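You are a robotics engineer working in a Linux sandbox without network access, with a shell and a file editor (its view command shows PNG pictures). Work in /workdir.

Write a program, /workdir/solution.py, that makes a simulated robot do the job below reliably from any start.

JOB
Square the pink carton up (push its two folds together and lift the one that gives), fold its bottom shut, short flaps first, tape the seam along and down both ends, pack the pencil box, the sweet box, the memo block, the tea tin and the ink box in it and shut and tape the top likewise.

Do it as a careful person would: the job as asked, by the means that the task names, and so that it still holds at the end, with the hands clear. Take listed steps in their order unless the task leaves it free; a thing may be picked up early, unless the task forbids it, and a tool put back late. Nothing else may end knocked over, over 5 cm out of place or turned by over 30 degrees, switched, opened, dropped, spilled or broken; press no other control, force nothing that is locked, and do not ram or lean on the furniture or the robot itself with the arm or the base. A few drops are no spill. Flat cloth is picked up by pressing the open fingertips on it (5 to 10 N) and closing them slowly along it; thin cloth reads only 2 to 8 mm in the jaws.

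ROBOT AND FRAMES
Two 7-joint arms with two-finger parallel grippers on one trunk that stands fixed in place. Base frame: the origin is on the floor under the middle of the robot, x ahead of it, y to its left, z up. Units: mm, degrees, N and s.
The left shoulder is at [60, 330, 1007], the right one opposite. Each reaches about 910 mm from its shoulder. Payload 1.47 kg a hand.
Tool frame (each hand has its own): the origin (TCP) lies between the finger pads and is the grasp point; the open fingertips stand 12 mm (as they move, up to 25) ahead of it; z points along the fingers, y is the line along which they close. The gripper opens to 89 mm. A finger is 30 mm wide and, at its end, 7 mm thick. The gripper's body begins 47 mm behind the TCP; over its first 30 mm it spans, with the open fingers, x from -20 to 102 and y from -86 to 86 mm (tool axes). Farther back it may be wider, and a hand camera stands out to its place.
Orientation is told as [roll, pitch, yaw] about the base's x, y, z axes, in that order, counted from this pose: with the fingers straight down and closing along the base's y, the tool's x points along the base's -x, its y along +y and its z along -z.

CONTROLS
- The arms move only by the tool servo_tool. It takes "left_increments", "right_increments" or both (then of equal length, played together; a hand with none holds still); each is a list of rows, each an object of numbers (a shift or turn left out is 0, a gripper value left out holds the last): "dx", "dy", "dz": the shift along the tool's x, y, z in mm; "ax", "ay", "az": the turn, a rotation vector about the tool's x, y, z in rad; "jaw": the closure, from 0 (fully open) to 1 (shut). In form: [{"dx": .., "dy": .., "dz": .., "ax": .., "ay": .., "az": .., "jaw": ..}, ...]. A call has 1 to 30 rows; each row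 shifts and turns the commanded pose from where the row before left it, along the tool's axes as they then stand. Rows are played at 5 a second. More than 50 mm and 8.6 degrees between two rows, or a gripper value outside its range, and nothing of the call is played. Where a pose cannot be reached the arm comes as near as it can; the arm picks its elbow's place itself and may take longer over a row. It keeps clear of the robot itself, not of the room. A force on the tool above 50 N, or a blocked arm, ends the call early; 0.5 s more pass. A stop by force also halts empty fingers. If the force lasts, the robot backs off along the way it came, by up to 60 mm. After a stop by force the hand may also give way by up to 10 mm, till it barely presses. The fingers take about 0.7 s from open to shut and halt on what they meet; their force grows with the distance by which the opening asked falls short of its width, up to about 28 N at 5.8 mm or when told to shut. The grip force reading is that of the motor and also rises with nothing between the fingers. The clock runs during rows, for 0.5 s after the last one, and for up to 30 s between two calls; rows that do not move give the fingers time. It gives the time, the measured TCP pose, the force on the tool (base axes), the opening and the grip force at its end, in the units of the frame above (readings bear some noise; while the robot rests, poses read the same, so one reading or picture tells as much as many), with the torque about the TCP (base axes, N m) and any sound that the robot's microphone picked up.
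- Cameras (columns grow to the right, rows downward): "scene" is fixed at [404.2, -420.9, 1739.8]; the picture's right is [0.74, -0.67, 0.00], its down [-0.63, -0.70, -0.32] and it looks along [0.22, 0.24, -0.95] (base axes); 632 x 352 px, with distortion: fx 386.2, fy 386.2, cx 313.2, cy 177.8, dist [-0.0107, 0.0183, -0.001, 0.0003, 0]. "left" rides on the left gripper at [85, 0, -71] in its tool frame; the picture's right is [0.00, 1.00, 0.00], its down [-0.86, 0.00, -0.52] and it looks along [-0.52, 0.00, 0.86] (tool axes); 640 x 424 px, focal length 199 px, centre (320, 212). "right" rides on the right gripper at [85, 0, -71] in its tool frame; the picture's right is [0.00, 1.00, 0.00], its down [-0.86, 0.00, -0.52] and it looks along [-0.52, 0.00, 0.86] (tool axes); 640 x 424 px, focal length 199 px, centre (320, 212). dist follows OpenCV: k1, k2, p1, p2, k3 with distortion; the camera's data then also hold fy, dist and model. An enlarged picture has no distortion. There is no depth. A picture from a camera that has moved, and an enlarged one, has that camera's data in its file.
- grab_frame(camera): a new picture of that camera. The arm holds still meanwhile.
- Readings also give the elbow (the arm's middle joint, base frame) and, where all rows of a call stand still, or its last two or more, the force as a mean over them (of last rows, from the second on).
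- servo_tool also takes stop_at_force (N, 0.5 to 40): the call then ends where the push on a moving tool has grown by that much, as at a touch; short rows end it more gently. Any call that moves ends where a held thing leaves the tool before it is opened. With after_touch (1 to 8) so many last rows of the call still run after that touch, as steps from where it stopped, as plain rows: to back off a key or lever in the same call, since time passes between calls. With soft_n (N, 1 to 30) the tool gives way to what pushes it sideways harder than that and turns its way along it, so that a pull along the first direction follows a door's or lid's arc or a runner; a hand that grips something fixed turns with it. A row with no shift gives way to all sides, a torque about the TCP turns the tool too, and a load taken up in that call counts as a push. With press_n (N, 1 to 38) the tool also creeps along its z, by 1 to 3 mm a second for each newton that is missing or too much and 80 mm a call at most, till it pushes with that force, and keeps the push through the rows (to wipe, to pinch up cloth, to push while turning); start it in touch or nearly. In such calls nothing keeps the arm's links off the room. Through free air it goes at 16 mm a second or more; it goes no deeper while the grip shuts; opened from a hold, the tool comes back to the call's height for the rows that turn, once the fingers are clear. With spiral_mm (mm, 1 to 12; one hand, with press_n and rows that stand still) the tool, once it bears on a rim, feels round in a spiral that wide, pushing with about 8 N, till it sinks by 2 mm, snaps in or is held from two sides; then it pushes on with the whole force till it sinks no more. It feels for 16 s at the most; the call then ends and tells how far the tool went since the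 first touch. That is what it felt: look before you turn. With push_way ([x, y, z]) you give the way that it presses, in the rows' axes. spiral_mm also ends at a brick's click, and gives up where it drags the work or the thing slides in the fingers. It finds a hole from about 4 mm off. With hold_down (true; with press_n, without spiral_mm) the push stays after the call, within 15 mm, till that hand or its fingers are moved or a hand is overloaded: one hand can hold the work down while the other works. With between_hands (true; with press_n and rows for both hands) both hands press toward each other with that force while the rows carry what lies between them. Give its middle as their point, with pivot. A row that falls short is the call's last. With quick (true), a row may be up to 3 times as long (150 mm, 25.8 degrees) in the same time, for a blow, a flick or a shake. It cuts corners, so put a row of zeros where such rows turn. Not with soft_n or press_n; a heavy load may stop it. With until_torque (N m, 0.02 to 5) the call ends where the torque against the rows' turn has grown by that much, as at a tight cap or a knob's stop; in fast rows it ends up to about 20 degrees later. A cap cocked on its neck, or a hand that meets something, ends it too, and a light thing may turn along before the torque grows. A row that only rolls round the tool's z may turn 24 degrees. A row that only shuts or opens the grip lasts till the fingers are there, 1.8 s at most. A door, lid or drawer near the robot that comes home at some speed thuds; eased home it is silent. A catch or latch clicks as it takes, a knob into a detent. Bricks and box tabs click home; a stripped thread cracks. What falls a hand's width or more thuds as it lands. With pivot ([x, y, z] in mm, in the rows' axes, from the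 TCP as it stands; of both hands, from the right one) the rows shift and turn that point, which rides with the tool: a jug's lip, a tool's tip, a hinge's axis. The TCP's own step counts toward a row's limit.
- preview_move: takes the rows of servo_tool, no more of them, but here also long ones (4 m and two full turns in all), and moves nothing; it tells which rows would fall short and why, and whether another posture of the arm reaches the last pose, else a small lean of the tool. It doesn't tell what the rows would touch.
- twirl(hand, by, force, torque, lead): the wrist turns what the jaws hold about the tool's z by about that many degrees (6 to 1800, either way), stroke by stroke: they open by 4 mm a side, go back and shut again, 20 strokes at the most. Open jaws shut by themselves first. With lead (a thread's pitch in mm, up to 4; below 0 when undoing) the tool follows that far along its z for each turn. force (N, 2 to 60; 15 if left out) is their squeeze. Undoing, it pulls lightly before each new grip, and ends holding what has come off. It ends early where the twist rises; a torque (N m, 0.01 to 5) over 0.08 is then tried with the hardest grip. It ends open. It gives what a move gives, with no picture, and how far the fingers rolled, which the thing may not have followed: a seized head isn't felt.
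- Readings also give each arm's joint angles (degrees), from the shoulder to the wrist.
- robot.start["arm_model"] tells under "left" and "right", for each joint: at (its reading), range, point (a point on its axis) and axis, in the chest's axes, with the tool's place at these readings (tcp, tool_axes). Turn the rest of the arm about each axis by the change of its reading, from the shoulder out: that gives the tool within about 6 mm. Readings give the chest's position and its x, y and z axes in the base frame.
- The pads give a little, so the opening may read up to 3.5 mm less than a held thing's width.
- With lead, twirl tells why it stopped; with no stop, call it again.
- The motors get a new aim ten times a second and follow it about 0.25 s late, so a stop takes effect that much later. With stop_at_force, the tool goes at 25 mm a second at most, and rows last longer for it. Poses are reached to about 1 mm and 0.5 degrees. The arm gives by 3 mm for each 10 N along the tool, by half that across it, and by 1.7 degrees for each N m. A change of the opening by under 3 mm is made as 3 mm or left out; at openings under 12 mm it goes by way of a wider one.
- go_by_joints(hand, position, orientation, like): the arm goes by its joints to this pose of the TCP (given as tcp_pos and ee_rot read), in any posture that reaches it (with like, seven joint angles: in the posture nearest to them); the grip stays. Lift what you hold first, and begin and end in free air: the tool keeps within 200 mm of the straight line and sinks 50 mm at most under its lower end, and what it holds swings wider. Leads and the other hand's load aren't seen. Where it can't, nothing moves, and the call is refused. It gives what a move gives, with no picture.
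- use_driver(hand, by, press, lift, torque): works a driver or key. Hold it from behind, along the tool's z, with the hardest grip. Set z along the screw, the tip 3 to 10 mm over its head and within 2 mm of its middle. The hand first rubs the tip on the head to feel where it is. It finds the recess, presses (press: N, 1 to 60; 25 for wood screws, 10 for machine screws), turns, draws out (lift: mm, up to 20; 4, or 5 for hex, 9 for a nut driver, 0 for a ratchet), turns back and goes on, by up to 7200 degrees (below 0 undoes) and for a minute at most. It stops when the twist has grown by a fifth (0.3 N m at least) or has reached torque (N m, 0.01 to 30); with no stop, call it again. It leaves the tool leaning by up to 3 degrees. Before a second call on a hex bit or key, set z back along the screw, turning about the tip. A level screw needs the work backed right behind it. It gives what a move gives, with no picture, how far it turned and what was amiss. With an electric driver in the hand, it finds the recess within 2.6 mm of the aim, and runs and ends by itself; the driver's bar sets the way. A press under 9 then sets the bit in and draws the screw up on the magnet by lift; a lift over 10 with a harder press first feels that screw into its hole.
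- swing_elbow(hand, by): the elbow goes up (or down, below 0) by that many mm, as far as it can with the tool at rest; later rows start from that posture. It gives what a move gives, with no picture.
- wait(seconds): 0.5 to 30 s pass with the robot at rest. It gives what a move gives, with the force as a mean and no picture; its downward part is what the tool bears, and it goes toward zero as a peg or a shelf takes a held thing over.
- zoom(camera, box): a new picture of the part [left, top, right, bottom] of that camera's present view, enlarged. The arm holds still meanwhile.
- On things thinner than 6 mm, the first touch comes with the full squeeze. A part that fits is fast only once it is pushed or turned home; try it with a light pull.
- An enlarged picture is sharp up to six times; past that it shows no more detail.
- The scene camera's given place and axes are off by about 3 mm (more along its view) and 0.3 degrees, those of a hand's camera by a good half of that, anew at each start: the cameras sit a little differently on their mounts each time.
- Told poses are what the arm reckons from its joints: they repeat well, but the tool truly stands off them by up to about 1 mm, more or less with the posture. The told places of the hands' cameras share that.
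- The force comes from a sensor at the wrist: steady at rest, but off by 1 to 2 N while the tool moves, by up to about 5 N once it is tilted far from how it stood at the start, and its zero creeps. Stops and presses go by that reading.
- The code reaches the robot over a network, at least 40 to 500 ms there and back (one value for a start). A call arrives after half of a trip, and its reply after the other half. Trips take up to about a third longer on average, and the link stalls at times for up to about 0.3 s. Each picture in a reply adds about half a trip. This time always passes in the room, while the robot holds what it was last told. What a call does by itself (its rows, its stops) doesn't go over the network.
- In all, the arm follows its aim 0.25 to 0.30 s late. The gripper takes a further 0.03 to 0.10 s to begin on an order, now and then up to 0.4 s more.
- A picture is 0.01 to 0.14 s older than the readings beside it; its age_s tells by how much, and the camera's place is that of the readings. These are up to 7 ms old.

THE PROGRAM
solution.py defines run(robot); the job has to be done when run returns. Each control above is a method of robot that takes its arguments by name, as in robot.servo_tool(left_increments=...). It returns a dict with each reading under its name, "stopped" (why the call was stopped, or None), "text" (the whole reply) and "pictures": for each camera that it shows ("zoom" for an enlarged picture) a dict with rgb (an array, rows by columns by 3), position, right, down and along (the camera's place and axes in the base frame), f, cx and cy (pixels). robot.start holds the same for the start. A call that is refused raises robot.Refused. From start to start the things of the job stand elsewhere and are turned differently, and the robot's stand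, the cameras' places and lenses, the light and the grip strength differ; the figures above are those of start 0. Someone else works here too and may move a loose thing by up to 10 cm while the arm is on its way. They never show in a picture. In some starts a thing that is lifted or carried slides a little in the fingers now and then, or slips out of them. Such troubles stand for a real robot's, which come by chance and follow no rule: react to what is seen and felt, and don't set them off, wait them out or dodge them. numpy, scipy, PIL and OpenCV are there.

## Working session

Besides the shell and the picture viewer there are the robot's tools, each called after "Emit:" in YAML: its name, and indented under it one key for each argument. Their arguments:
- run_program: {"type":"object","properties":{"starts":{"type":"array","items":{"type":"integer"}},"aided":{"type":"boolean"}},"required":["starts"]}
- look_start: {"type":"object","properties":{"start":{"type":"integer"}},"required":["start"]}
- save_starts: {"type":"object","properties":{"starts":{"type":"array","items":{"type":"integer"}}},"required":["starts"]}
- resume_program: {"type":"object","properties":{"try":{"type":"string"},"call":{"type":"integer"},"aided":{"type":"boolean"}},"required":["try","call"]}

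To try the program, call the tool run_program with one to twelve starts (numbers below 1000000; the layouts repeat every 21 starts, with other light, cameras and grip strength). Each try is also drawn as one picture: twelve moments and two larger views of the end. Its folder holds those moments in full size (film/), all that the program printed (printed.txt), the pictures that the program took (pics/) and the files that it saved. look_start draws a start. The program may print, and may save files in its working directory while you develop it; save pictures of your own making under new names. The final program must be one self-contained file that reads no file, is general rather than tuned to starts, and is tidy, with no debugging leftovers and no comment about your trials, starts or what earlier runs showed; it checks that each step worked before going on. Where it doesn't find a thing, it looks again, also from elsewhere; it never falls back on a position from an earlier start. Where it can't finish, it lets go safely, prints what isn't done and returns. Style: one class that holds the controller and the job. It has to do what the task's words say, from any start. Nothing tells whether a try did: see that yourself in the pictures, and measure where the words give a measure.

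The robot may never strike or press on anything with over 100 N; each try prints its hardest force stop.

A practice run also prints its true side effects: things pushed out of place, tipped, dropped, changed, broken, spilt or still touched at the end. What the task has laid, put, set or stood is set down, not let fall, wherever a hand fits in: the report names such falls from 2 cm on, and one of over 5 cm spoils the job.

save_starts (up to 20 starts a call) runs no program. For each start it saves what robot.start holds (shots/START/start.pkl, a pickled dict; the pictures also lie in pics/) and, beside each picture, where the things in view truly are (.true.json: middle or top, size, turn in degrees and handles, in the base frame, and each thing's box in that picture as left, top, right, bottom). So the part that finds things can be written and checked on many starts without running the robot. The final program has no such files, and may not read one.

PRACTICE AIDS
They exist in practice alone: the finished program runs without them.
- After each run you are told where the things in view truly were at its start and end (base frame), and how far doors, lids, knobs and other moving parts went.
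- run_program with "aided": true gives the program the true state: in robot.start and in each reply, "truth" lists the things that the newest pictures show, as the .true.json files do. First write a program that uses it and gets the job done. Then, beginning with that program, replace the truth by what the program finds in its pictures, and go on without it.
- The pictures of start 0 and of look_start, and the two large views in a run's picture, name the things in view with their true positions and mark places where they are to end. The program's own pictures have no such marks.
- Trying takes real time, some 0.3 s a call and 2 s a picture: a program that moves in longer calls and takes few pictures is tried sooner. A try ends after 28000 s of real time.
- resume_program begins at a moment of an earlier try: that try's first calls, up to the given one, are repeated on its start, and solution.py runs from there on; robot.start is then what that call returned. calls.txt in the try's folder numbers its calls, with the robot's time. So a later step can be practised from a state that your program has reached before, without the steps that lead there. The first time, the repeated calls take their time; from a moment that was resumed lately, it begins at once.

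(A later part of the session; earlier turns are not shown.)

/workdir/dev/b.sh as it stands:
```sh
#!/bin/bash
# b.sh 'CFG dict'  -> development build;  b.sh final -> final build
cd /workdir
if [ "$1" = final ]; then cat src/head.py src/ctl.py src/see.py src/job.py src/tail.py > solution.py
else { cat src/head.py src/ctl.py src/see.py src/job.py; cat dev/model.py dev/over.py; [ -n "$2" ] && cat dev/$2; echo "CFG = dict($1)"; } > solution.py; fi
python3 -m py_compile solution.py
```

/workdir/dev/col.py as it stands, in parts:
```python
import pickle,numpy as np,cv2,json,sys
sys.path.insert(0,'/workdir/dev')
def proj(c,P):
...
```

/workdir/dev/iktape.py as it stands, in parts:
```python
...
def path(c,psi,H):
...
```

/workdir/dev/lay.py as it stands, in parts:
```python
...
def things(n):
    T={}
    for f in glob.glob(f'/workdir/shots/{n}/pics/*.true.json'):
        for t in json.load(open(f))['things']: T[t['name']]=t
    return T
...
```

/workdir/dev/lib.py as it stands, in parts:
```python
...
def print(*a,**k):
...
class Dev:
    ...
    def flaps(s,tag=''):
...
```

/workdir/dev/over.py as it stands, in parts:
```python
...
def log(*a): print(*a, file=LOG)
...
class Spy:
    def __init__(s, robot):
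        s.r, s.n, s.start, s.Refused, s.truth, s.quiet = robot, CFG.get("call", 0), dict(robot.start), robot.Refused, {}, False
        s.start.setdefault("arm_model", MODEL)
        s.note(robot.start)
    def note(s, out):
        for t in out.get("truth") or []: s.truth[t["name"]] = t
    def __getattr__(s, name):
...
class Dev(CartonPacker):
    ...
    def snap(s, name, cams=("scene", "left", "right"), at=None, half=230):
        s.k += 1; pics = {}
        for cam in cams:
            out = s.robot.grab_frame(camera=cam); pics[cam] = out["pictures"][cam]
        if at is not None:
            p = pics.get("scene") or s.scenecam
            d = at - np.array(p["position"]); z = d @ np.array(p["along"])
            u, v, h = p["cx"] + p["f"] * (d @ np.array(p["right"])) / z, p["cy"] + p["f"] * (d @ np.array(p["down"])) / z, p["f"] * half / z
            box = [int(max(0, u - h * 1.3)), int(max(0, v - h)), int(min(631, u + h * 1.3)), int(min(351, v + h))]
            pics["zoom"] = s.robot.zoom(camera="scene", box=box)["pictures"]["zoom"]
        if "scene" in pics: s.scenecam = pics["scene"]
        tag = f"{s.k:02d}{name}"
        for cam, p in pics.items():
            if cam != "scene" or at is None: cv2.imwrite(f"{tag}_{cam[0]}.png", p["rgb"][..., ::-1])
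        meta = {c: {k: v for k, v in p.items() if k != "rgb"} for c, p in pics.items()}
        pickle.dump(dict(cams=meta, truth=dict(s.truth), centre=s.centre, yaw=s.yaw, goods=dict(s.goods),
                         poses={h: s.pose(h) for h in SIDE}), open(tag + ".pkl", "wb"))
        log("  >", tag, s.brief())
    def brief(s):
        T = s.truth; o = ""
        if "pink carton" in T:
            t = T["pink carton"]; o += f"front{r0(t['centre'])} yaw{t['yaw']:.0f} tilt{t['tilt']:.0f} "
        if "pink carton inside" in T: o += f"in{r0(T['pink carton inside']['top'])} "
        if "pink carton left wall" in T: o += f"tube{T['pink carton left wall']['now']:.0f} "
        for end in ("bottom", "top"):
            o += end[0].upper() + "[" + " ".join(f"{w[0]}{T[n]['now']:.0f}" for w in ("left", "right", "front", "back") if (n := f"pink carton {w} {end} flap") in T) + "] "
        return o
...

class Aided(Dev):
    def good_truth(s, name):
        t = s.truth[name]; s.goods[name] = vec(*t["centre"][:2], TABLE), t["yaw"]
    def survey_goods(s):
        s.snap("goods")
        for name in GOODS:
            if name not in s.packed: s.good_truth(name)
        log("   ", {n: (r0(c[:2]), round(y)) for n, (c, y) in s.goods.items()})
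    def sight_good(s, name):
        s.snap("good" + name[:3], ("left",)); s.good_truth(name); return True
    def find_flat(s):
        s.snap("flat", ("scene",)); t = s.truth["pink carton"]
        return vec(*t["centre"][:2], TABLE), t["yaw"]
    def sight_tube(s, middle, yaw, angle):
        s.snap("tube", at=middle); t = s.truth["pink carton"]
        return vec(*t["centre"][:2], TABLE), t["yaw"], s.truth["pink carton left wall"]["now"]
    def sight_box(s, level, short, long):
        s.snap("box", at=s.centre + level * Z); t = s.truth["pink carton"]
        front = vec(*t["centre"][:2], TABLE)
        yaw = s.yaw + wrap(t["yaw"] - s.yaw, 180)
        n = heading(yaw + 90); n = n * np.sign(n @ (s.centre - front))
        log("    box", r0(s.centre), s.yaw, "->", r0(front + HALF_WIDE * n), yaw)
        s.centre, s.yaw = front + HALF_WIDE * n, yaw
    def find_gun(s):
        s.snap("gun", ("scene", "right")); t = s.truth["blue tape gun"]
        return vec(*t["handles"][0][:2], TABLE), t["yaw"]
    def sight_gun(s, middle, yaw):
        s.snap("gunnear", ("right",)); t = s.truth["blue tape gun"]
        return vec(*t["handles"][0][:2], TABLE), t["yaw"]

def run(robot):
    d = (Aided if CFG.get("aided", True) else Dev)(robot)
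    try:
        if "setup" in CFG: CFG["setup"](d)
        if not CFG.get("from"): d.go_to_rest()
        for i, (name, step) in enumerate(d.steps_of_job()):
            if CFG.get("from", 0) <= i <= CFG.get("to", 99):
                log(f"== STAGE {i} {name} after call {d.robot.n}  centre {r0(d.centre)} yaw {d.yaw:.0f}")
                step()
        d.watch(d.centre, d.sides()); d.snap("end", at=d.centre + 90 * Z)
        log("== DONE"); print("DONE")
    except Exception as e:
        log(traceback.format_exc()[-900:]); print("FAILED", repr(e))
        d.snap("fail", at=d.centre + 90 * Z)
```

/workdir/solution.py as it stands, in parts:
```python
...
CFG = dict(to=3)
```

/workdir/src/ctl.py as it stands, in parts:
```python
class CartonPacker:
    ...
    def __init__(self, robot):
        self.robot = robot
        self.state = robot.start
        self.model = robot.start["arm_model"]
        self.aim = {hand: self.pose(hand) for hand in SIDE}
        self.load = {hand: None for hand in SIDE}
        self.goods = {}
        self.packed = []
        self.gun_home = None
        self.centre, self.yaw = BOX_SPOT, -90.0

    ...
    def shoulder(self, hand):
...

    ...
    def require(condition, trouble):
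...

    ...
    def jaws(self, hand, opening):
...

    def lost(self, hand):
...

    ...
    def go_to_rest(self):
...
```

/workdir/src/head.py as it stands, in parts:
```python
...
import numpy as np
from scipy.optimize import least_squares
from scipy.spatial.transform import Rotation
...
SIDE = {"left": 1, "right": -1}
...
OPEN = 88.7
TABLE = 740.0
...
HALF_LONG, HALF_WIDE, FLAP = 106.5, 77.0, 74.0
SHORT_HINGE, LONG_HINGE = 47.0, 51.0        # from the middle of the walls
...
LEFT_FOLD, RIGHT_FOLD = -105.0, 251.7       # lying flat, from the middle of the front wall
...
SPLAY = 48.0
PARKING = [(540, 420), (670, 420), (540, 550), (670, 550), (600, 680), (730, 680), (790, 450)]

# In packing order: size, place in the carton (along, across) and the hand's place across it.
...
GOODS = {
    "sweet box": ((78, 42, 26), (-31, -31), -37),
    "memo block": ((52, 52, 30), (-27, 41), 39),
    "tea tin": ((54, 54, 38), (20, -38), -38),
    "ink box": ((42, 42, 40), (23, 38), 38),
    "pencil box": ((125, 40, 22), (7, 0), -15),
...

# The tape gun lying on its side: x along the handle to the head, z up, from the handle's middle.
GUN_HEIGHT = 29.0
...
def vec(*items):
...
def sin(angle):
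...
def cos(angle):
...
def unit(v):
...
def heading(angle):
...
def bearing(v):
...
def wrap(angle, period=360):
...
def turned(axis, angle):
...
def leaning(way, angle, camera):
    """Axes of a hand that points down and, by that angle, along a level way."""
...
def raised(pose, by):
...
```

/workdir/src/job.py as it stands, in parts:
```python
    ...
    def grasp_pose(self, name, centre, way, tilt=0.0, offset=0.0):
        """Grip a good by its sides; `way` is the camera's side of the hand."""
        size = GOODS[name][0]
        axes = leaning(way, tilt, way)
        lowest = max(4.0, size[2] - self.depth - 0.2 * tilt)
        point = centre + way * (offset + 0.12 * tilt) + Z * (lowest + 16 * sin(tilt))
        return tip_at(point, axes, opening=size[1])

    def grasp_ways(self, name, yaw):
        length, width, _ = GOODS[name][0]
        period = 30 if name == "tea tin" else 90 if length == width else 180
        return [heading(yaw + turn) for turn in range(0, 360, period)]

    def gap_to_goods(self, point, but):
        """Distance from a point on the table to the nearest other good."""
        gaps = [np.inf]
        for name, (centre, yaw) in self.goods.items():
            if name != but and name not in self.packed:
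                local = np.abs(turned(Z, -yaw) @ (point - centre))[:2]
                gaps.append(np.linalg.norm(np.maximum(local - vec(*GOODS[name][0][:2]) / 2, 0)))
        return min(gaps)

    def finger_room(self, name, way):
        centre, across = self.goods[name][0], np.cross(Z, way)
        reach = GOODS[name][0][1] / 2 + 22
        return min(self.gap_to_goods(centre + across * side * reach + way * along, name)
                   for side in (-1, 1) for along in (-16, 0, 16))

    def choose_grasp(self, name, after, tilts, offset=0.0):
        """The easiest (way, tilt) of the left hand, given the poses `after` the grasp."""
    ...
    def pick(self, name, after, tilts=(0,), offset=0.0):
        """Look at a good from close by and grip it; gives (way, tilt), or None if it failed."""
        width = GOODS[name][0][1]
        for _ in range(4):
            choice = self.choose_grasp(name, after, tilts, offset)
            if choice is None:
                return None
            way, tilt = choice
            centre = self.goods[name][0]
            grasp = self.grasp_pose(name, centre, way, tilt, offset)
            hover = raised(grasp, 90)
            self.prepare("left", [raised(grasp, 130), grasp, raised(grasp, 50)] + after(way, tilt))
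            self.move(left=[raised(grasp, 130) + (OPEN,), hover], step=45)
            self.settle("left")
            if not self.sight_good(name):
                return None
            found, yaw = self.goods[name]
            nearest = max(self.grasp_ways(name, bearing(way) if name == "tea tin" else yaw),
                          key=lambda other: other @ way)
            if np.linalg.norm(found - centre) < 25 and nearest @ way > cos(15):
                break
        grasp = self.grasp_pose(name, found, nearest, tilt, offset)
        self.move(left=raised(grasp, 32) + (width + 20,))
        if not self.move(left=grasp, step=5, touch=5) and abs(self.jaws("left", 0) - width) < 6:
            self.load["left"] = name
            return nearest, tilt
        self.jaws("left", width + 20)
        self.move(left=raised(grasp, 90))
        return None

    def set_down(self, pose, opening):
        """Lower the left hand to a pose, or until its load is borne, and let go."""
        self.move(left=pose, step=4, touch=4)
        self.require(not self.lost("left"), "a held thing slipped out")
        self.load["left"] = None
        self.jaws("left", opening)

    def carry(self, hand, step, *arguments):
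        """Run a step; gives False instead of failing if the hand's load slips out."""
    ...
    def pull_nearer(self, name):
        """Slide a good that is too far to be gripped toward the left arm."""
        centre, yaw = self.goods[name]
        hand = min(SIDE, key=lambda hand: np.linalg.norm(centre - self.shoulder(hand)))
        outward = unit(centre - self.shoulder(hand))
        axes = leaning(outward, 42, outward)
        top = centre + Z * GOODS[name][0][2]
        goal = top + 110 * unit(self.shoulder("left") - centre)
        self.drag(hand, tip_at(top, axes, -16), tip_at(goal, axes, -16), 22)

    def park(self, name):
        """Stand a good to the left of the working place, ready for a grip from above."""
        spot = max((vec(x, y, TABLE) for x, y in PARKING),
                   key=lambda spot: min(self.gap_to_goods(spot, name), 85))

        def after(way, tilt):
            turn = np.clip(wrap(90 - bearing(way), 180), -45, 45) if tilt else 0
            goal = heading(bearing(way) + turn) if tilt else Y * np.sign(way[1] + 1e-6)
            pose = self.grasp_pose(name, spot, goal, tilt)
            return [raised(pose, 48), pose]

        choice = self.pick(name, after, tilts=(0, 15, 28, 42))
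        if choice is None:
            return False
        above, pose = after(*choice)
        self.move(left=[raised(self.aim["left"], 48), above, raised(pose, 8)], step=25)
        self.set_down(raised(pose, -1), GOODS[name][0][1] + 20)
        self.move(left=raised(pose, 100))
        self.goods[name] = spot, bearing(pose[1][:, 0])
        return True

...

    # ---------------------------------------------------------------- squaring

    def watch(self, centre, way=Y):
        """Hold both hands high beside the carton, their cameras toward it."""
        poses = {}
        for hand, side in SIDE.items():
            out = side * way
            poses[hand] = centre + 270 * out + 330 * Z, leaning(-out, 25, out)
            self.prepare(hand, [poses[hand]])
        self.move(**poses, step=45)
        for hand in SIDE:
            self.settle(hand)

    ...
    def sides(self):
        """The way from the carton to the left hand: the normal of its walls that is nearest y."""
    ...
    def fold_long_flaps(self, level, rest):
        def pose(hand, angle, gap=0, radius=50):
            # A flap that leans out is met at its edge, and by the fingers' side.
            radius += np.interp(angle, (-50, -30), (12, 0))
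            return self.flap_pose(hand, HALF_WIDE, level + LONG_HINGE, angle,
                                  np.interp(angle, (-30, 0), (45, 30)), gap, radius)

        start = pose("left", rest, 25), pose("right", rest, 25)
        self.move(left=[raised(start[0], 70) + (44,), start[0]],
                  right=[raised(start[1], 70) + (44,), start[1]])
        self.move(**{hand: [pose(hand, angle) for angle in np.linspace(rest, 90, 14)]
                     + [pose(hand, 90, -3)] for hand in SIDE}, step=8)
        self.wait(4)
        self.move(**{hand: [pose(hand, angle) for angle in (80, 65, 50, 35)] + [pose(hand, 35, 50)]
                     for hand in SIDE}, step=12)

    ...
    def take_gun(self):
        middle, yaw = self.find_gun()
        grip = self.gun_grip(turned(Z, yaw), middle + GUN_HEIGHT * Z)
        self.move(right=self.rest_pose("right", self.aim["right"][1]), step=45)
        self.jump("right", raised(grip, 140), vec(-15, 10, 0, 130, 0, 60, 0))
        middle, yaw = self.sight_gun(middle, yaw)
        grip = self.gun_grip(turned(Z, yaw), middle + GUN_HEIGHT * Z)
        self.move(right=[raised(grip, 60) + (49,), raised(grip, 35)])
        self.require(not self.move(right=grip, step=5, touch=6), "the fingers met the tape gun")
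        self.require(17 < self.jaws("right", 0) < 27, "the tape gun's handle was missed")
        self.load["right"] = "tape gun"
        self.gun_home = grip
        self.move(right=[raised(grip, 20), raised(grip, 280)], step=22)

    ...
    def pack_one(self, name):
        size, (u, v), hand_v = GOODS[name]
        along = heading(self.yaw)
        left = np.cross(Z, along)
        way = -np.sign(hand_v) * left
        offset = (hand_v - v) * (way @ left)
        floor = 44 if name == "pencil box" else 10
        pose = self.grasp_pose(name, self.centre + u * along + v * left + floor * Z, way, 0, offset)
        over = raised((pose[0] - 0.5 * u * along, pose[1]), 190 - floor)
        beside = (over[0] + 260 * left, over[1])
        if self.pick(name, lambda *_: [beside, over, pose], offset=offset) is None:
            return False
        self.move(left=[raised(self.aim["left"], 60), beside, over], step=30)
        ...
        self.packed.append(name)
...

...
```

View /workdir/m.png

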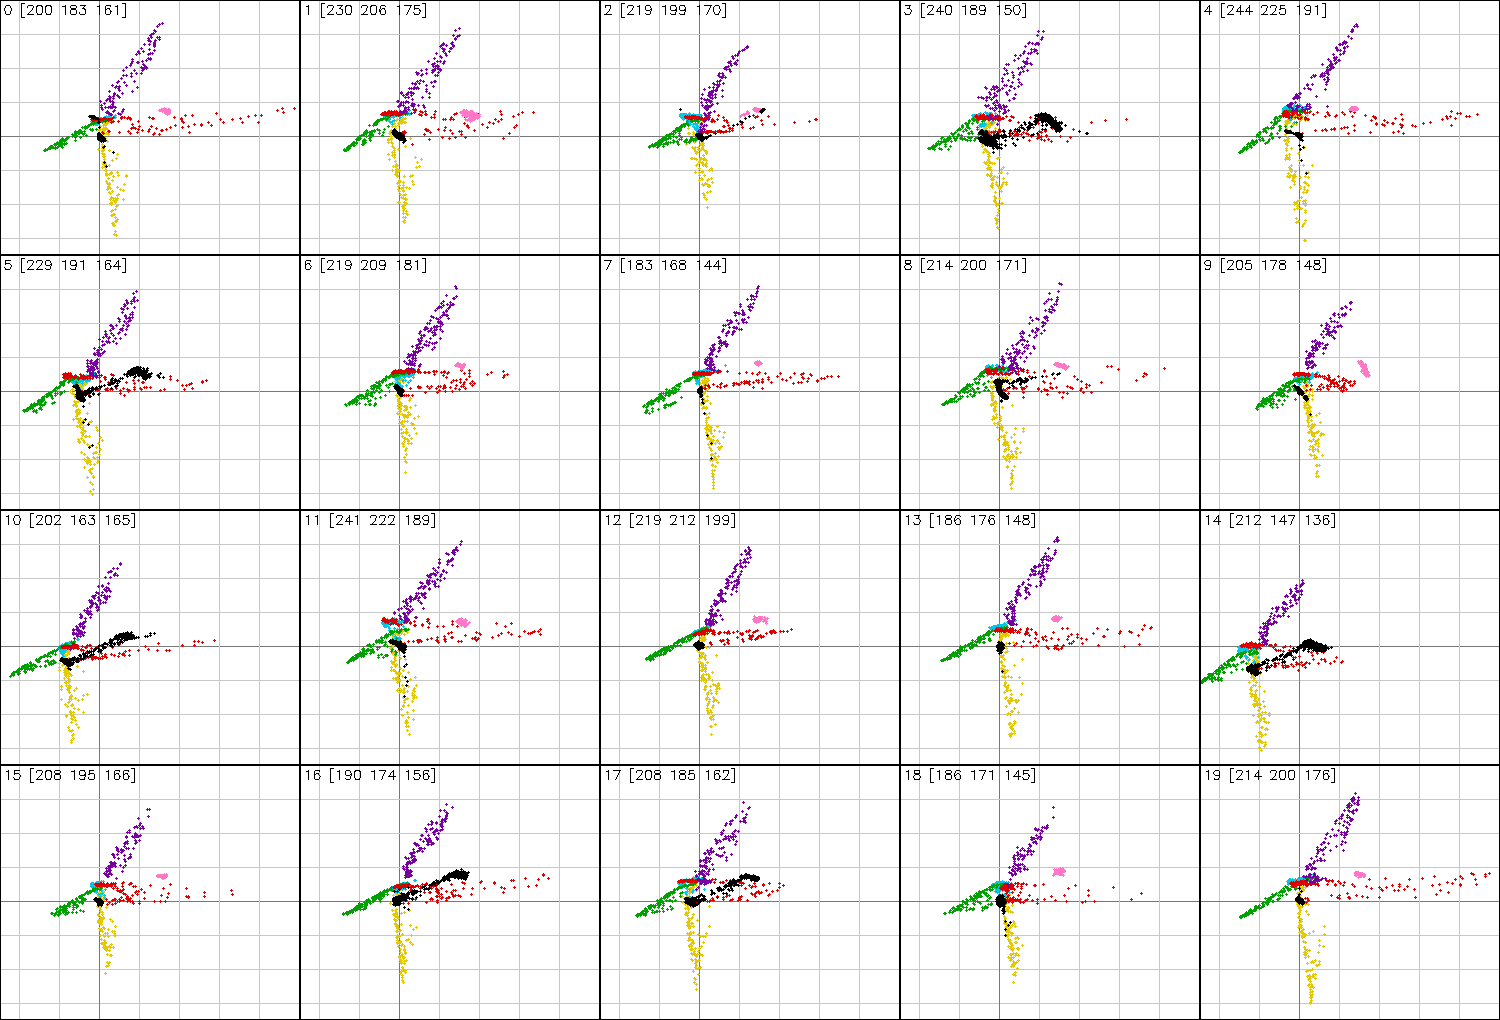

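```bash
cd /workdir; python3 - <<'E'
p='src/head.py'; s=open(p).read()
s=s.replace('''PARKING = [(540, 420), (670, 420), (540, 550), (670, 550), (600, 680), (730, 680), (790, 450)]
''','')
s=s.replace('''# The tape gun lying''','''# Where the goods wait: x, and the distance from the table's left edge.
PARKING = {"ink box": (535, 45), "sweet box": (610, 45), "memo block": (690, 45),
           "tea tin": (757, 45), "pencil box": (735, 122)}

# Colours in the plane of log(red / green) and log(blue / green), seen from the table's
# colour: direction, its tolerance, and the least and the greatest distance.
COLOURS = {
    "carton": (27, 13, 0.16, 1.2), "tape gun": (137, 20, 0.4, 3), "ink box": (62, 18, 0.28, 2),
    "memo block": (198, 28, 0.12, 1), "pencil box": (-83, 16, 0.22, 3),
    "tea tin": (6, 12, 0.35, 3), "sweet box": (85, 50, 0.06, 0.25),
}

# The tape gun lying''')
s=s.replace('''from scipy.optimize''','''from scipy.ndimage import map_coordinates
from scipy.optimize''')
s=s.rstrip('\n')+'''


def project(picture, points):
    """The pixels of points, counted so that a pixel's middle is a whole number."""
    seen = (points - picture["position"]) @ np.column_stack(
        [picture["right"], picture["down"], picture["along"]])
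    flat = seen[..., :2] / np.maximum(seen[..., 2:], 10)
    return picture["f"] * flat + vec(picture["cx"], picture["cy"]) - 0.5


def on_plane(picture, pixels, height):
    """The points at a height that these pixels show."""
    flat = (pixels + 0.5 - vec(picture["cx"], picture["cy"])) / picture["f"]
    rays = flat @ np.array([picture["right"], picture["down"]]) + picture["along"]
    return picture["position"] + rays * ((height - picture["position"][2])
                                         / np.minimum(rays[..., 2:], -1e-3))


def prism(ring, rise):
    """The four-cornered side panels of a prism over a ring of points."""
    ahead = np.roll(ring, 1, axis=0)
    return np.stack([ring, ahead, ahead + rise, ring + rise], axis=1)


def oblong(length, width):
    return np.array([[1, 1, 0], [-1, 1, 0], [-1, -1, 0], [1, -1, 0]]) * vec(length, width, 0) / 2


def circle(radius):
    return radius * np.array([heading(angle) for angle in range(0, 360, 20)])


def solid(ring, height):
    """The panels of an upright solid, with a fan of them for its top."""
    top = ring + height * Z
    fan = np.stack([top, np.roll(top, 1, axis=0)] + 2 * [top * 0 + top.mean(axis=0)], axis=1)
    return np.concatenate([prism(ring, height * Z), fan])


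def placed(panels, x, y, yaw):
    return panels @ turned(Z, yaw).T + vec(x, y, TABLE)


'''
open(p,'w').write(s)
p='src/ctl.py'; s=open(p).read()
s=s.replace('''        self.goods = {}
''','''        self.start_pose = dict(self.aim)
        self.table_edge = np.inf
        self.goods = {}
        self.size = {name: GOODS[name][0] for name in GOODS}
        self.depth = 24.0
''')
open(p,'w').write(s)
E
cat > src/see.py <<'E'
    # ------------------------------------------------------------------ seeing

    def view(self, camera, points, margin=40):
        """An enlarged picture of the part of a camera's view in which these points lie."""
        lens = dict(self.robot.start["pictures"][camera])
        if camera in SIDE:
            (was, before), (position, axes) = self.start_pose[camera], self.pose(camera)
            turn = axes @ before.T
            lens.update({key: turn @ lens[key] for key in ("right", "down", "along")},
                        position=position + turn @ (lens["position"] - was))
        around = np.reshape(points, (-1, 1, 3)) + oblong(2 * margin, 2 * margin)
        pixels = project(lens, around.reshape(-1, 3))
        size = vec(*lens["rgb"].shape[1::-1])
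        low = np.clip(pixels.min(axis=0), 0, size - 60)
        high = np.clip(pixels.max(axis=0), low + 50, size - 1)
        box = [int(value) for value in (*low, *high)]
        return self.tint(self.robot.zoom(camera=camera, box=box)["pictures"]["zoom"])

    def tint(self, picture):
        """Add each pixel's colour and brightness against the table's, and its place on it."""
        light = np.log(cv2.GaussianBlur(picture["rgb"].astype(np.float32), (0, 0), 1.0) + 8)
        colour = light[..., 0] - light[..., 1] + 1j * (light[..., 2] - light[..., 1])
        rows, columns = np.indices(colour.shape)
        floor = on_plane(picture, np.stack([columns, rows], axis=-1), TABLE)
        bare = ((np.abs(floor[..., 0] - 700) < 195) & (floor[..., 1] > -650)
                & (floor[..., 1] < min(self.table_edge - 10, 480))
                & (colour.real + colour.imag < 0.2) & (light[..., 1] > 4.4))
        if bare.sum() < 200:
            bare[:] = True
        table = np.median(colour.real[bare]) + 1j * np.median(colour.imag[bare])
        return dict(picture, colour=colour - table, floor=floor,
                    light=light[..., 1] - np.median(light[..., 1][bare]))

    @staticmethod
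    def scale(picture, point):
        """Millimetres to a pixel at a point."""
        return max((point - picture["position"]) @ picture["along"], 30) / picture["f"]

    @staticmethod
    def coloured(picture, name):
        direction, tolerance, least, most = COLOURS[name]
        colour = picture["colour"]
        return ((np.abs(wrap(np.angle(colour, deg=True) - direction)) < tolerance)
                & (np.abs(colour) > least) & (np.abs(colour) < most)).astype(np.uint8)

    @staticmethod
    def blobs(mask, speck, gap):
        """The outlines in a mask, largest first, less specks and gaps of so many pixels."""
        for action, size in ((cv2.MORPH_OPEN, speck), (cv2.MORPH_CLOSE, gap)):
            disc = cv2.getStructuringElement(cv2.MORPH_ELLIPSE, (int(size / 2) * 2 + 1,) * 2)
            mask = cv2.morphologyEx(mask, action, disc)
        outlines = cv2.findContours(mask, cv2.RETR_EXTERNAL, cv2.CHAIN_APPROX_NONE)[0]
        return sorted(outlines, key=cv2.contourArea, reverse=True)

    @staticmethod
    def filled(picture, outlines):
        mask = np.zeros(picture["colour"].shape, np.uint8)
        for outline in outlines:
            cv2.fillPoly(mask, [np.int32(np.round(outline * 8))], 1, shift=3)
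        return mask

    @staticmethod
    def distances(mask):
        """Each pixel's distance from the mask's border, below zero inside."""
        outside, inside = (cv2.distanceTransform(part, cv2.DIST_L2, 5) for part in (1 - mask, mask))
        return np.clip(np.where(mask, 0.5 - inside, outside - 0.5), -300, 300)

    def fit(self, sights, panels, guess, slack):
        """Fit a shape's values so that the outline of its panels runs along the masks' borders.

        A sight is (picture, mask, weight).  Also gives the share of the outline that agrees.
        """
        shares = np.linspace(0.06, 0.94, 8)[:, None, None, None]

        def edges(values):
            corners = panels(values)
            return (corners + shares * (np.roll(corners, 1, axis=1) - corners)).reshape(-1, 3)

        def read(field, pixels):
            return map_coordinates(field, pixels.T[::-1], order=1, mode="nearest")

        values = guess = np.array(guess, float)
        middle = edges(values).mean(axis=0)
        fields = [self.distances(mask) * self.scale(picture, middle) for picture, mask, _ in sights]
        weights = [weight for *_, weight in sights]
        for tolerance in (15, 5, 2):
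            rims = []
            for picture, mask, _ in sights:
                drawn = self.distances(self.filled(picture, project(picture, panels(values))))
                pixels = project(picture, edges(values))
                rims.append((read(drawn, pixels) > -1.3) & (pixels > 2).all(axis=1)
                            & (pixels < vec(*mask.shape[::-1]) - 3).all(axis=1))

            def gaps(values):
                points = edges(values)
                return [read(field, project(sight[0], points[rim]))
                        for sight, field, rim in zip(sights, fields, rims)]

            def misses(values):
                return np.concatenate([weight * gap for weight, gap in zip(weights, gaps(values))]
                                      + [(values - guess) / slack])

            values = least_squares(misses, values, loss="cauchy", f_scale=tolerance,
                                   ftol=1e-3, max_nfev=25).x
        agree = np.concatenate([np.abs(gap) * weight < 3 for weight, gap in zip(weights, gaps(values))])
        return values, agree.mean() if agree.size > 12 else 0.0

    def find_table_edge(self):
        """The first sharp step in colour, going left over the table, that runs all along it."""
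        xs, ys = np.arange(520, 860, 4.0), np.arange(180, 640, 2.0)
        grid = np.stack(np.broadcast_arrays(xs[:, None], ys, TABLE), axis=-1)
        for camera in ("left", "scene"):
            picture = self.view(camera, grid[::20, ::20], 10)
            pixels = project(picture, grid).astype(np.float32)
            rgb = cv2.remap(np.log(picture["rgb"].astype(np.float32) + 8), pixels[..., 0],
                            pixels[..., 1], cv2.INTER_LINEAR, borderMode=cv2.BORDER_REPLICATE)
            step = np.percentile(np.abs(rgb[:, 4:] - rgb[:, :-4]).sum(axis=2), 35, axis=0)
            found = np.flatnonzero(step > 0.25)
            if found.size:
                self.table_edge = ys[2 + found[0] + np.argmax(step[found[0]:found[0] + 6])]
                return
        raise RuntimeError("the table's left edge was not seen")

    def good_panels(self, name, size):
        round_ = name == "tea tin" and size[0] == size[1]
        return solid(circle(size[0] / 2) if round_ else oblong(*size[:2]), size[2])

    def good_outlines(self, picture, name):
        """The convex outlines in a picture that have a good's colour and about its size."""
        mask = self.coloured(picture, name)
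        if name == "sweet box":
            # White also shows on the labels of the others.
            others = [outline for other in GOODS if other != name
                      for outline in self.good_outlines(picture, other)]
            mask &= (self.distances(self.filled(picture, others)) > 2) & (picture["light"] > -0.6)
        rows, columns = mask.shape
        pixel = self.scale(picture, picture["floor"][rows // 2, columns // 2])
        outlines = []
        for outline in self.blobs(mask, 2.5 / pixel, 12 / pixel)[:12]:
            hull = cv2.convexHull(outline)[:, 0]
            points = on_plane(picture, hull, TABLE + 15)
            x, y, _ = points.mean(axis=0)
            length, width, _ = GOODS[name][0]
            share = cv2.contourArea(np.float32(points[:, :2])) / (length * width)
            if 0.45 < share < 4.5 and 440 < x < 1000 and -500 < y < self.table_edge + 20:
                outlines.append(hull)
        return outlines

    def find_good(self, picture, name):
        """Fit a good, lying on its base or on its side, in a picture; True if it is there."""
        length, width, height = GOODS[name][0]
        best = 0.6, None, None
        for outline in self.good_outlines(picture, name)[:4]:
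            sights = [(picture, self.filled(picture, [outline]), 1.0)]
            (x, y), sides, yaw = cv2.minAreaRect(
                np.float32(on_plane(picture, outline, TABLE + height / 2)[:, :2]))
            yaw += 90 * (sides[0] < sides[1])
            turns = (0, 30, 60) if length == width and name != "tea tin" else (0,)
            options = [((length, width, height), turn, 0) for turn in turns]
            options += [((length, height, width), turn, 0.15) for turn in (0, 90)]
            for size, turn, doubt in options:
                if best[0] > 1 - doubt:
                    break
                panels = self.good_panels(name, size)
                values, agree = self.fit(sights, lambda values: placed(panels, *values),
                                         (x, y, yaw + turn), 100)
                if agree - doubt > best[0]:
                    best = agree - doubt, values, size
        _, values, size = best
        if size is not None:
            self.goods[name], self.size[name] = (vec(*values[:2], TABLE), values[2]), size
        return size is not None

    def survey_goods(self):
        """Find the goods that are not packed yet, from above and, if need be, from close by."""
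        area = vec(700, 150, TABLE) + oblong(440, 700)
        picture = self.view("scene", area)
        missing = [name for name in GOODS
                   if name not in self.packed and not self.find_good(picture, name)]
        for x, y in ((640, 130), (640, 330), (700, -30)):
            if not missing:
                return
            way = unit(vec(x, y, TABLE) - self.shoulder("left"))
            pose = vec(x, y, TABLE + 300) - 130 * way, leaning(way, 10, way)
            self.prepare("left", [pose])
            self.move(left=pose + (OPEN,), step=45)
            picture = self.view("left", area)
            missing = [name for name in missing if not self.find_good(picture, name)]
        self.require(not missing, "not found: " + ", ".join(missing))

    def sight_good(self, name):
        return self.find_good(self.view("left", self.goods[name][0], 130), name)

    @staticmethod
    def tube_panels(x, y, yaw, angle):
        """The carton lying on its front wall, whose middle is at x, y, and open by an angle."""
        rise = vec(150 * cos(angle), 0, 150 * sin(angle) + 3)
        ring = np.array([vec(LEFT_FOLD, 0, 0), vec(105, 0, 0), vec(102, 0, 0) + rise,
                         vec(LEFT_FOLD, 0, 0) + rise])
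        return placed(prism(ring - 125 * Y, 250 * Y), x, y, yaw)

    @staticmethod
    def box_panels(level, x, y, yaw, *angles):
        """The standing carton; the angles are those of its upper flaps, in turn from the far one."""
        long, wide = HALF_LONG + 1.5, HALF_WIDE + 1.5
        panels = list(solid(oblong(2 * long, 2 * wide), level + LONG_HINGE)[:4])
        for turn, angle in zip(range(0, 360, 90), angles):
            out, across = heading(turn), heading(turn + 90)
            half, span, hinge = (wide, 105, LONG_HINGE) if turn % 180 else (long, 74, SHORT_HINGE)
            root = half * out + (level + hinge) * Z
            tip = root + (FLAP + 1.5) * (Z * cos(angle) - out * sin(angle))
            panels.append([root - span * across, root + span * across,
                           tip + span * across, tip - span * across])
        panels.append(oblong(2 * long, 2 * wide) + (level + SHORT_HINGE) * Z)
        return placed(np.array(panels), x, y, yaw)

    def pink_sight(self, camera, panels, margin, weight=1.0):
        """A camera's sight of the pink patches that belong to a carton expected as `panels`."""
        picture = self.view(camera, panels, margin)
        pixel = self.scale(picture, panels.mean(axis=(0, 1)))
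        expected = self.filled(picture, project(picture, panels))
        outlines = self.blobs(self.coloured(picture, "carton"), 3 / pixel, 7 / pixel)
        outlines = [outline for outline in outlines
                    if (self.filled(picture, [outline]) & expected).sum() * pixel ** 2 > 1500]
        return picture, self.filled(picture, outlines), weight

    def fit_carton(self, panels, guess, slack):
        """Measure the carton with all three cameras; the hands are to be watching it."""
        guess = np.array(guess, float)
        for margin in (70, 140):
            scene = self.pink_sight("scene", panels(guess), margin, 0.35)
            picture, mask, _ = scene
            if mask.any():
                expected = self.filled(picture, project(picture, panels(guess)))
                height = panels(guess)[..., 2].mean()
                seen, was = (on_plane(picture, np.argwhere(part).mean(axis=0)[::-1], height)
                             for part in (mask, expected))
                if np.linalg.norm(seen - was) > 25:
                    guess[:2] += (seen - was)[:2]
            sights = [scene] + [self.pink_sight(hand, panels(guess), margin) for hand in SIDE]
            for turn in (0, 25, -25):
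                start = guess + turn * (np.arange(len(guess)) == 2)
                values, self.agreement = self.fit(sights, panels, start, slack)
                if self.agreement > 0.6:
                    return values
        raise RuntimeError("the carton is not seen as it should be")

    def find_flat(self):
        """The middle of the flat carton's front wall, and its yaw."""
        area = vec(680, -150, TABLE) + oblong(460, 900)
        for camera in ("scene", "right", "left"):
            if camera == "right":
                self.watch(vec(600, -150, TABLE))
            picture = self.view(camera, area)
            for outline in self.blobs(self.coloured(picture, "carton"), 3, 5)[:3]:
                points = on_plane(picture, outline[:, 0], TABLE + 6)
                (x, y), sides, yaw = cv2.minAreaRect(np.float32(points[:, :2]))
                if abs(max(sides) - 357) < 35 and abs(min(sides) - 250) < 35:
                    yaw = wrap(yaw + 90 * (sides[0] > sides[1]), 180) - 90
                    return vec(x, y, TABLE) - heading(yaw) * (LEFT_FOLD + RIGHT_FOLD) / 2, yaw
        raise RuntimeError("the flat carton was not found")

    def sight_tube(self, middle, yaw, angle):
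        values = self.fit_carton(lambda values: self.tube_panels(*values),
                                 (*middle[:2], yaw, angle), 60)
        return vec(*values[:2], TABLE), values[2], values[3]

    def sight_box(self, level, short, long):
        """Measure the standing carton; gives the angles of its upper flaps."""
        values = self.fit_carton(lambda values: self.box_panels(level, *values),
                                 (*self.centre[:2], self.yaw, short, long, short, long),
                                 vec(60, 60, 30, 4, 4, 4, 4))
        self.centre, self.yaw = vec(*values[:2], TABLE), values[2]
        return values[3:]

    def gun_seen(self, picture):
        """The handle's middle and yaw, from the gun's two blue parts; None if they don't show."""
        height = TABLE + GUN_HEIGHT + 15
        parts = []
        for outline in self.blobs(self.coloured(picture, "tape gun"), 3, 5)[:4]:
            points = np.float32(on_plane(picture, outline[:, 0], height)[:, :2])
            if cv2.contourArea(points) > 1200:
                parts.append(points)
        if not parts:
            return None
        return parts

    def find_gun(self):
        self.gun_seen(self.view("scene", vec(680, -540, TABLE) + oblong(460, 520)))

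    def sight_gun(self, middle, yaw):
        self.gun_seen(self.view("right", middle + np.outer((-60, 180), heading(yaw)), 120))

E
python3 - <<'E'
p='/workdir/src/job.py'; s=open(p).read()
s=s.replace("size = GOODS[name][0]\n","size = self.size[name]\n")
s=s.replace('''        length, width, _ = GOODS[name][0]
        period = 30 if name == "tea tin" else 90 if length == width else 180''','''        length, width, _ = self.size[name]
        period = 180 if length != width else 30 if name == "tea tin" else 90''')
s=s.replace("vec(*GOODS[name][0][:2])","vec(*self.size[name][:2])").replace("GOODS[name][0][1]","self.size[name][1]").replace("GOODS[name][0][2]","self.size[name][2]")
s=s.replace('''        width = self.size[name][1]
        for _ in range(4):''','''        for _ in range(4):''')
s=s.replace('''            nearest = max(self.grasp_ways(name, bearing(way) if name == "tea tin" else yaw),
                          key=lambda other: other @ way)
''','''            ways = self.grasp_ways(name, yaw)
            nearest = way if len(ways) > 4 else max(ways, key=lambda other: other @ way)
''')
s=s.replace('''        grasp = self.grasp_pose(name, found, nearest, tilt, offset)
''','''        grasp = self.grasp_pose(name, found, nearest, tilt, offset)
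        width = self.size[name][1]
''')
a=s.index('    def park(self, name):'); b=s.index('    # ---------------------------------------------------------------- squaring')
s=s[:a]+'''    def parking_spot(self, name):
        x, inward = PARKING[name]
        return vec(x, self.table_edge - inward, TABLE)

    def park(self, name):
        """Stand a good along the table's left edge, ready for a grip from above."""
        def after(way, tilt):
            goal = X if tilt or way[0] > 0 else -X
            pose = self.grasp_pose(name, self.parking_spot(name), goal, tilt)
            return [raised(pose, 48), pose]

        choice = self.pick(name, after, tilts=(0, 15, 28, 42))
        if choice is None:
            return False
        above, pose = after(*choice)
        self.move(left=[raised(self.aim["left"], 48), above, raised(pose, 8)], step=25)
        self.require(self.set_down(pose, self.size[name][1] + 20), "the table was not felt")
        self.move(left=raised(pose, 100))
        self.goods[name] = self.parking_spot(name), 0.0
        return True

    def clear_table(self):
        """Move the goods out of the way of the carton and the hands."""
        self.find_table_edge()
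        self.survey_goods()
        for _ in range(16):
            waiting = [name for name in GOODS
                       if np.linalg.norm(self.goods[name][0] - self.parking_spot(name)) > 14]
            if not waiting:
                return
            name = min(waiting, key=lambda name: (
                self.gap_to_goods(self.parking_spot(name), name) < 45,
                np.linalg.norm(self.goods[name][0] - self.shoulder("left"))))
            if self.carry("left", self.park, name):
                continue
            if self.choose_grasp(name, lambda way, tilt: [], (0, 15, 28, 42)) is None:
                self.pull_nearer(name)
            self.go_to_rest()
            self.survey_goods()
        raise RuntimeError("the goods could not be moved aside")

'''+s[b:]
s=s.replace('''        """Lower the left hand to a pose, or until its load is borne, and let go."""
        self.move(left=pose, step=4, touch=4)
        self.require(not self.lost("left"), "a held thing slipped out")
        self.load["left"] = None
        self.jaws("left", opening)
''','''        """Lower the left hand to about a pose, and let go if its load is borne there."""
        borne = self.move(left=raised(pose, -9), step=3, touch=3)
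        self.require(not self.lost("left"), "a held thing slipped out")
        if borne:
            self.load["left"] = None
            self.jaws("left", opening)
        return borne
''')
s=s.replace('''            poses[hand] = centre + 270 * out + 330 * Z, leaning(-out, 25, out)
            self.prepare(hand, [poses[hand]])
        self.move(**poses, step=45)''','''            poses[hand] = centre + 250 * out + 380 * Z, leaning(-out, 38, out), OPEN
            self.prepare(hand, [poses[hand][:2]])
        self.move(**poses, step=45)''')
s=s.replace('''                     + [pose(hand, 90, -3)] for''','''                     + [pose(hand, 90, -8)] for''')
s=s.replace('''        size, (u, v), hand_v = GOODS[name]
''','''        size, (u, v), hand_v = GOODS[name]
''')
open(p,'w').write(s)

p='/workdir/dev/over.py'; s=open(p).read()
s=s.replace('''        s.note(robot.start)
''','''        s.note(robot.start)
        if "call" in CFG: s.start["pictures"] = {c: s.grab_frame(camera=c)["pictures"][c] for c in ("scene", "left", "right")}
''')
a=s.index('class Aided'); b=s.index('def run(robot)')
s=s[:a]+'''    def view(s, camera, points, margin=40):
        p = super().view(camera, points, margin); s.k += 1
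        fr = inspect.currentframe().f_back
        while fr.f_code.co_name in ("pink_sight", "fit_carton", "<listcomp>"): fr = fr.f_back
        tag = f"v{s.k:03d}_{fr.f_code.co_name}_{camera[0]}"; s.tag = tag
        cv2.imwrite(tag + ".png", p["rgb"][..., ::-1])
        args = {k: v for k, v in fr.f_locals.items() if k in ("name", "level", "short", "long", "middle", "yaw", "angle")}
        pickle.dump(dict(cam={k: p[k] for k in ("position", "right", "down", "along", "f", "cx", "cy")}, truth=dict(s.truth), args=args,
                         centre=s.centre, yaw=s.yaw, goods=dict(s.goods), edge=s.table_edge, packed=list(s.packed)), open(tag + ".pkl", "wb"))
        return p

class Aided(Dev):
    """Runs the real vision, logs its error, and goes on with the truth."""
    def real(s, name, *a):
        try: return getattr(CartonPacker, name)(s, *a)
        except RuntimeError as e: log("  ! vision", name, e)
    def good_truth(s, name, seen=True):
        t = s.truth[name]; new = vec(*t["centre"][:2], TABLE), t["yaw"]; o = f"{name[:3]}{r0(new[0][:2])}{new[1]:.0f}"
        if seen and name in s.goods: o += f" e{r0((s.goods[name][0] - new[0])[:2])}{wrap(s.goods[name][1] - new[1], 90):.0f}" + "!side" * (s.size[name] != GOODS[name][0])
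        else: o += " MISSED"
        if t["tilt"] < 20: s.size[name] = GOODS[name][0]; s.goods[name] = new
        return o
    def survey_goods(s):
        s.real("survey_goods")
        log("  >", s.tag, "edge", s.table_edge, *[s.good_truth(name) for name in GOODS if name not in s.packed])
    def sight_good(s, name):
        seen = s.real("sight_good", name); log("  >", s.tag, s.good_truth(name, seen)); return True
    def front(s):
        t = s.truth["pink carton"]; return vec(*t["centre"][:2], TABLE), t["yaw"]
    def find_flat(s):
        got = s.real("find_flat")
        if "pink carton" not in s.truth: return got
        m, y = s.front(); log("  >", s.tag, r0(m[:2]), y, got and f"e{r0((got[0] - m)[:2])}{got[1] - y:.1f}"); return m, y
    def sight_tube(s, middle, yaw, angle):
        got = s.real("sight_tube", middle, yaw, angle); m, y = s.front(); a = s.truth["pink carton left wall"]["now"]
        log("  >", s.tag, r0(m[:2]), y, "tube", a, got and f"e{r0((got[0] - m)[:2])}{got[1] - y:.1f} {got[2] - a:.1f} q{s.agreement:.2f}"); return m, y, a
    def sight_box(s, level, short, long):
        c0, y0 = s.centre, s.yaw
        got = s.real("sight_box", level, short, long); front, y = s.front()
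        yaw = y0 + wrap(y - y0, 180); n = heading(yaw + 90); c = front + HALF_WIDE * n * np.sign(n @ (c0 - front))
        log("  >", s.tag, r0(c[:2]), yaw, s.brief()[s.brief().find("tube"):], got is not None and f"e{r0((s.centre - c)[:2])}{s.yaw - yaw:.1f} {r0(got)} q{s.agreement:.2f}")
        s.centre, s.yaw = c, yaw
        return got if got is not None else vec(short, long, short, long)
    def gun(s):
        t = s.truth["blue tape gun"]; log("  >", s.tag, t["handles"][0], t["yaw"]); return vec(*t["handles"][0][:2], TABLE), t["yaw"]
    def find_gun(s): s.real("find_gun"); return s.gun()
    def sight_gun(s, middle, yaw): s.real("sight_gun", middle, yaw); return s.gun()

'''+s[b:]
open(p,'w').write(s)
E
dev/b.sh ''
cat > dev/off.py <<'E'
"""Offline access to the program's vision on saved pictures."""
import pickle,glob,cv2,sys,time,json,os,numpy as np
src=''.join(open(f'/workdir/src/{n}.py').read() for n in('head','ctl','see','job'))
exec(compile(src,'sol','exec'))
class Robot:
    def __init__(s,n=2): s.start=pickle.load(open(f'/workdir/shots/{n}/start.pkl','rb'))
class Off(CartonPacker):
    def __init__(s,n=2): super().__init__(Robot(n)); s.queue=[]
    def load_view(s,path):
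        d=pickle.load(open(path[:-4]+'.pkl','rb'));d['pic']=dict(d['cam'],rgb=cv2.imread(path[:-4]+'.png')[...,::-1]);return d
    def view(s,camera,points,margin=40): return s.tint(s.pics[camera])
    def prepare(s,*a): pass
    def move(s,**k): pass
    def watch(s,*a): pass
def undist(c):
    K=np.array([[c['f'],0,c['cx']-.5],[0,c.get('fy',c['f']),c['cy']-.5],[0,0,1]]);N=np.array([[2*c['f'],0,2*c['cx']-.5],[0,2*c['f'],2*c['cy']-.5],[0,0,1]])
    m=cv2.initUndistortRectifyMap(K,np.array(c.get('dist',[0]*5),float),None,N,(1264,704),cv2.CV_32FC1)
    return dict(c,rgb=cv2.remap(c['rgb'],*m,cv2.INTER_CUBIC),f=2*c['f'],cx=2*c['cx'],cy=2*c['cy'])
r0=lambda v:[int(round(x)) for x in v]
E
cat > /tmp/t.py <<'E'
import sys;sys.path.insert(0,'/workdir/dev')
from off import *
for n in range(20):
    o=Off(n);sc=undist(o.robot.start['pictures']['scene']);o.pics={'scene':sc,'left':sc,'right':sc};t0=time.time()
    T={}
    for f in glob.glob(f'/workdir/shots/{n}/pics/*.true.json'): T.update({t['name']:t for t in json.load(open(f))['things']})
    try:o.find_table_edge()
    except RuntimeError: pass
    s=f'{n} edge {o.table_edge} ';p=o.tint(sc)
    for k in GOODS:
        if o.find_good(p,k): s+=f"{k[:3]}{r0((o.goods[k][0]-T[k]['centre'])[:2])}{wrap(o.goods[k][1]-T[k]['yaw'],90):.0f}"+'!'*(o.size[k]!=GOODS[k][0])+' '
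        else: s+=k[:3]+'-MISS '
    try:
        m,y=o.find_flat();t=T['pink carton inside'];s+=f"flat{r0(m[:2])}{y-t['yaw']:.0f}"
    except RuntimeError: s+='flat-MISS'
    print(s.replace(', ',','),f'{time.time()-t0:.1f}s')
E
python3 /tmp/t.py
```

```text
0 edge 348.0 swe[0,1]-1 mem[0,0]4 tea[1,0]-18 ink[1,1]-3 pen[0,0]1 flat[647,-247]0 0.9s
1 edge 396.0 swe[4,0]1 mem[3,-3]-2 tea[3,-3]15 ink[2,-3]1 pen[6,-2]-0 flat[720,-228]0 0.7s
2 edge 486.0 swe[2,-11]-1 mem-MISS tea-MISS ink[1,-13]0 pen-MISS flat[634,-51]1 0.9s
3 edge 444.0 swe[-5,-3]-2 mem-MISS tea-MISS ink[-5,-3]0 pen[-4,-8]-0 flat[705,-163]-0 0.8s
4 edge inf swe[5,-2]-1 mem[4,1]1 tea[5,1]15 ink[6,1]-2 pen[5,2]-1 flat[618,-246]-0 0.8s
5 edge 448.0 swe[11,2]-1 mem[6,0]-2 tea[7,0]-10 ink[7,-1]-1 pen[10,-1]0 flat[670,-135]-0 1.0s
6 edge 348.0 swe[-2,1]-1 mem[-3,1]-2 tea[-4,1]-26 ink[-2,-1]-2 pen[-4,3]-0 flat[673,-225]0 0.8s
7 edge 448.0 swe[14,-5]-0 mem[13,-2]1 tea-MISS ink[13,-2]-3 pen[13,-3]-1 flat[677,-155]-0 0.8s
8 edge 344.0 swe[-2,0]-1 mem[-1,-3]-1 tea[-1,-4]-42 ink[-1,-3]-3 pen[-2,-5]-1 flat[628,-260]-0 0.7s
9 edge 398.0 swe[2,0]-1 mem[-9,-2]1! tea-MISS ink[0,-1]-3 pen-MISS flat[627,-200]-1 0.8s
10 edge 456.0 swe[7,7]-1 mem[5,6]3 tea-MISS ink[5,6]-1 pen[6,8]-1 flat[646,-132]-0 0.8s
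11 edge 342.0 swe[4,-7]1 mem-MISS tea-MISS ink[3,-7]-1 pen[3,-7]-0 flat[690,-272]0 0.8s
12 edge inf swe[3,-2]-1 mem-MISS tea-MISS ink[2,-1]-2 pen-MISS flat[633,-125]0 0.9s
13 edge 502.0 swe[3,1]-1 mem[3,0]-2 tea-MISS ink[2,3]1 pen[3,2]-1 flat[617,-101]0 1.0s
14 edge 446.0 swe[-1,-3]-2 mem[-1,-5]-1 tea-MISS ink[1,-4]-1 pen[2,-2]1 flat[640,-101]1 0.8s
15 edge 250.0 swe[-2,-2]-1 mem[-3,-2]2 tea-MISS ink[-3,-1]-4 pen[-5,-1]-0 flat[561,-298]-0 0.7s
16 edge 398.0 swe[3,1]-0 mem-MISS tea-MISS ink[3,0]2 pen-MISS flat[659,-220]0 1.1s
17 edge inf swe[-3,0]-1 mem[-3,1]1 tea[-4,0]31 ink[-5,0]-2 pen-MISS flat[652,-163]0 0.7s
18 edge 340.0 swe[0,-6]2 mem-MISS tea-MISS ink[-2,-6]-1 pen[-3,-5]1 flat[660,-250]1 0.8s
19 edge 350.0 swe[2,1]0 mem[2,0]2 tea[2,1]-3 ink[2,1]-2 pen[1,1]-0 flat[614,-234]1 0.6s
```

Emit:
run_program:
  starts: [2]
  aided: true

```text
start 2: the program ran to its end; ended at 59 s after 33 calls; force stops 0; side effects: none; picture: runs/034_start2/film.png
truly, at the start (base frame, mm): pink carton middle [630.0, -36.0, 742.0], turned -84.0 degrees; pencil box middle [842.0, 185.0, 751.0], turned 14.0 degrees; pink carton inside top [586.0, -41.0, 818.0], turned -84.0 degrees; sweet box middle [531.0, 186.0, 753.0], turned 8.0 degrees; memo block middle [824.0, 79.0, 755.0], turned -78.0 degrees; tea tin middle [704.0, 294.0, 759.0], turned -9.0 degrees; ink box middle [801.0, 277.0, 760.0], turned -114.0 degrees; pink carton back bottom flap middle [558.0, -195.0, 751.0], turned to 0.0 degrees (shut 90.0, open 0.0); pink carton front bottom flap middle [542.0, -46.0, 742.0], turned to 0.0 degrees (shut 90.0, open 0.0); pink carton left bottom flap middle [543.0, -16.0, 748.0], turned to 0.0 degrees (shut 90.0, open 0.0); pink carton back wall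 middle [647.0, -185.0, 751.0], turned to 178.0 degrees (shut 90.0, open 0.0); pink carton left wall middle [627.0, -6.0, 748.0], turned to 2.0 degrees (shut 90.0, open 0.0); pink carton back top flap middle [735.0, -176.0, 751.0], turned to 0.0 degrees (shut 90.0, open 0.0); pink carton left top flap middle [711.0, 3.0, 748.0], turned to 0.0 degrees (shut 90.0, open 0.0); pink carton front top flap middle [719.0, -27.0, 742.0], turned to 0.0 degrees (shut 90.0, open 0.0)
truly, at the end (base frame, mm): pink carton middle [630.0, -36.0, 742.0], turned -84.0 degrees; pencil box middle [842.0, 185.0, 751.0], turned 14.0 degrees; pink carton inside top [586.0, -41.0, 818.0], turned -84.0 degrees; sweet box middle [610.0, 452.0, 753.0], turned 0.0 degrees; memo block middle [824.0, 79.0, 755.0], turned -78.0 degrees; tea tin middle [758.0, 450.0, 759.0], turned -29.0 degrees; ink box middle [801.0, 277.0, 760.0], turned -114.0 degrees; pink carton back bottom flap middle [558.0, -195.0, 751.0], turned to 0.0 degrees (shut 90.0, open 0.0); blue tape gun middle [689.0, -463.0, 769.0], turned 5.0 degrees
truly, parts that move: pink carton back bottom flap turns from 90 (shut) to 0 (open) degrees: 0 at the start, 0 to 0 on the way, 0 at the end; pink carton front bottom flap turns from 90 (shut) to 0 (open) degrees: 0 at the start, 0 to 0 on the way, 0 at the end; pink carton left bottom flap turns from 90 (shut) to 0 (open) degrees: 0 at the start, 0 to 0 on the way, 0 at the end; pink carton back wall turns from 90 (shut) to 0 (open) degrees: 178 at the start, 178 to 178 on the way, 178 at the end; pink carton left wall turns from 90 (shut) to 0 (open) degrees: 2 at the start, 2 to 2 on the way, 2 at the end; pink carton back top flap turns from 90 (shut) to 0 (open) degrees: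 0 at the start, 0 to 0 on the way, 0 at the end; pink carton left top flap turns from 90 (shut) to 0 (open) degrees: 0 at the start, 0 to 0 on the way, 0 at the end; pink carton front top flap turns from 90 (shut) to 0 (open) degrees: 0 at the start, 0 to 0 on the way, 0 at the end
FAILED RuntimeError('the left hand cannot reach its aim')
```

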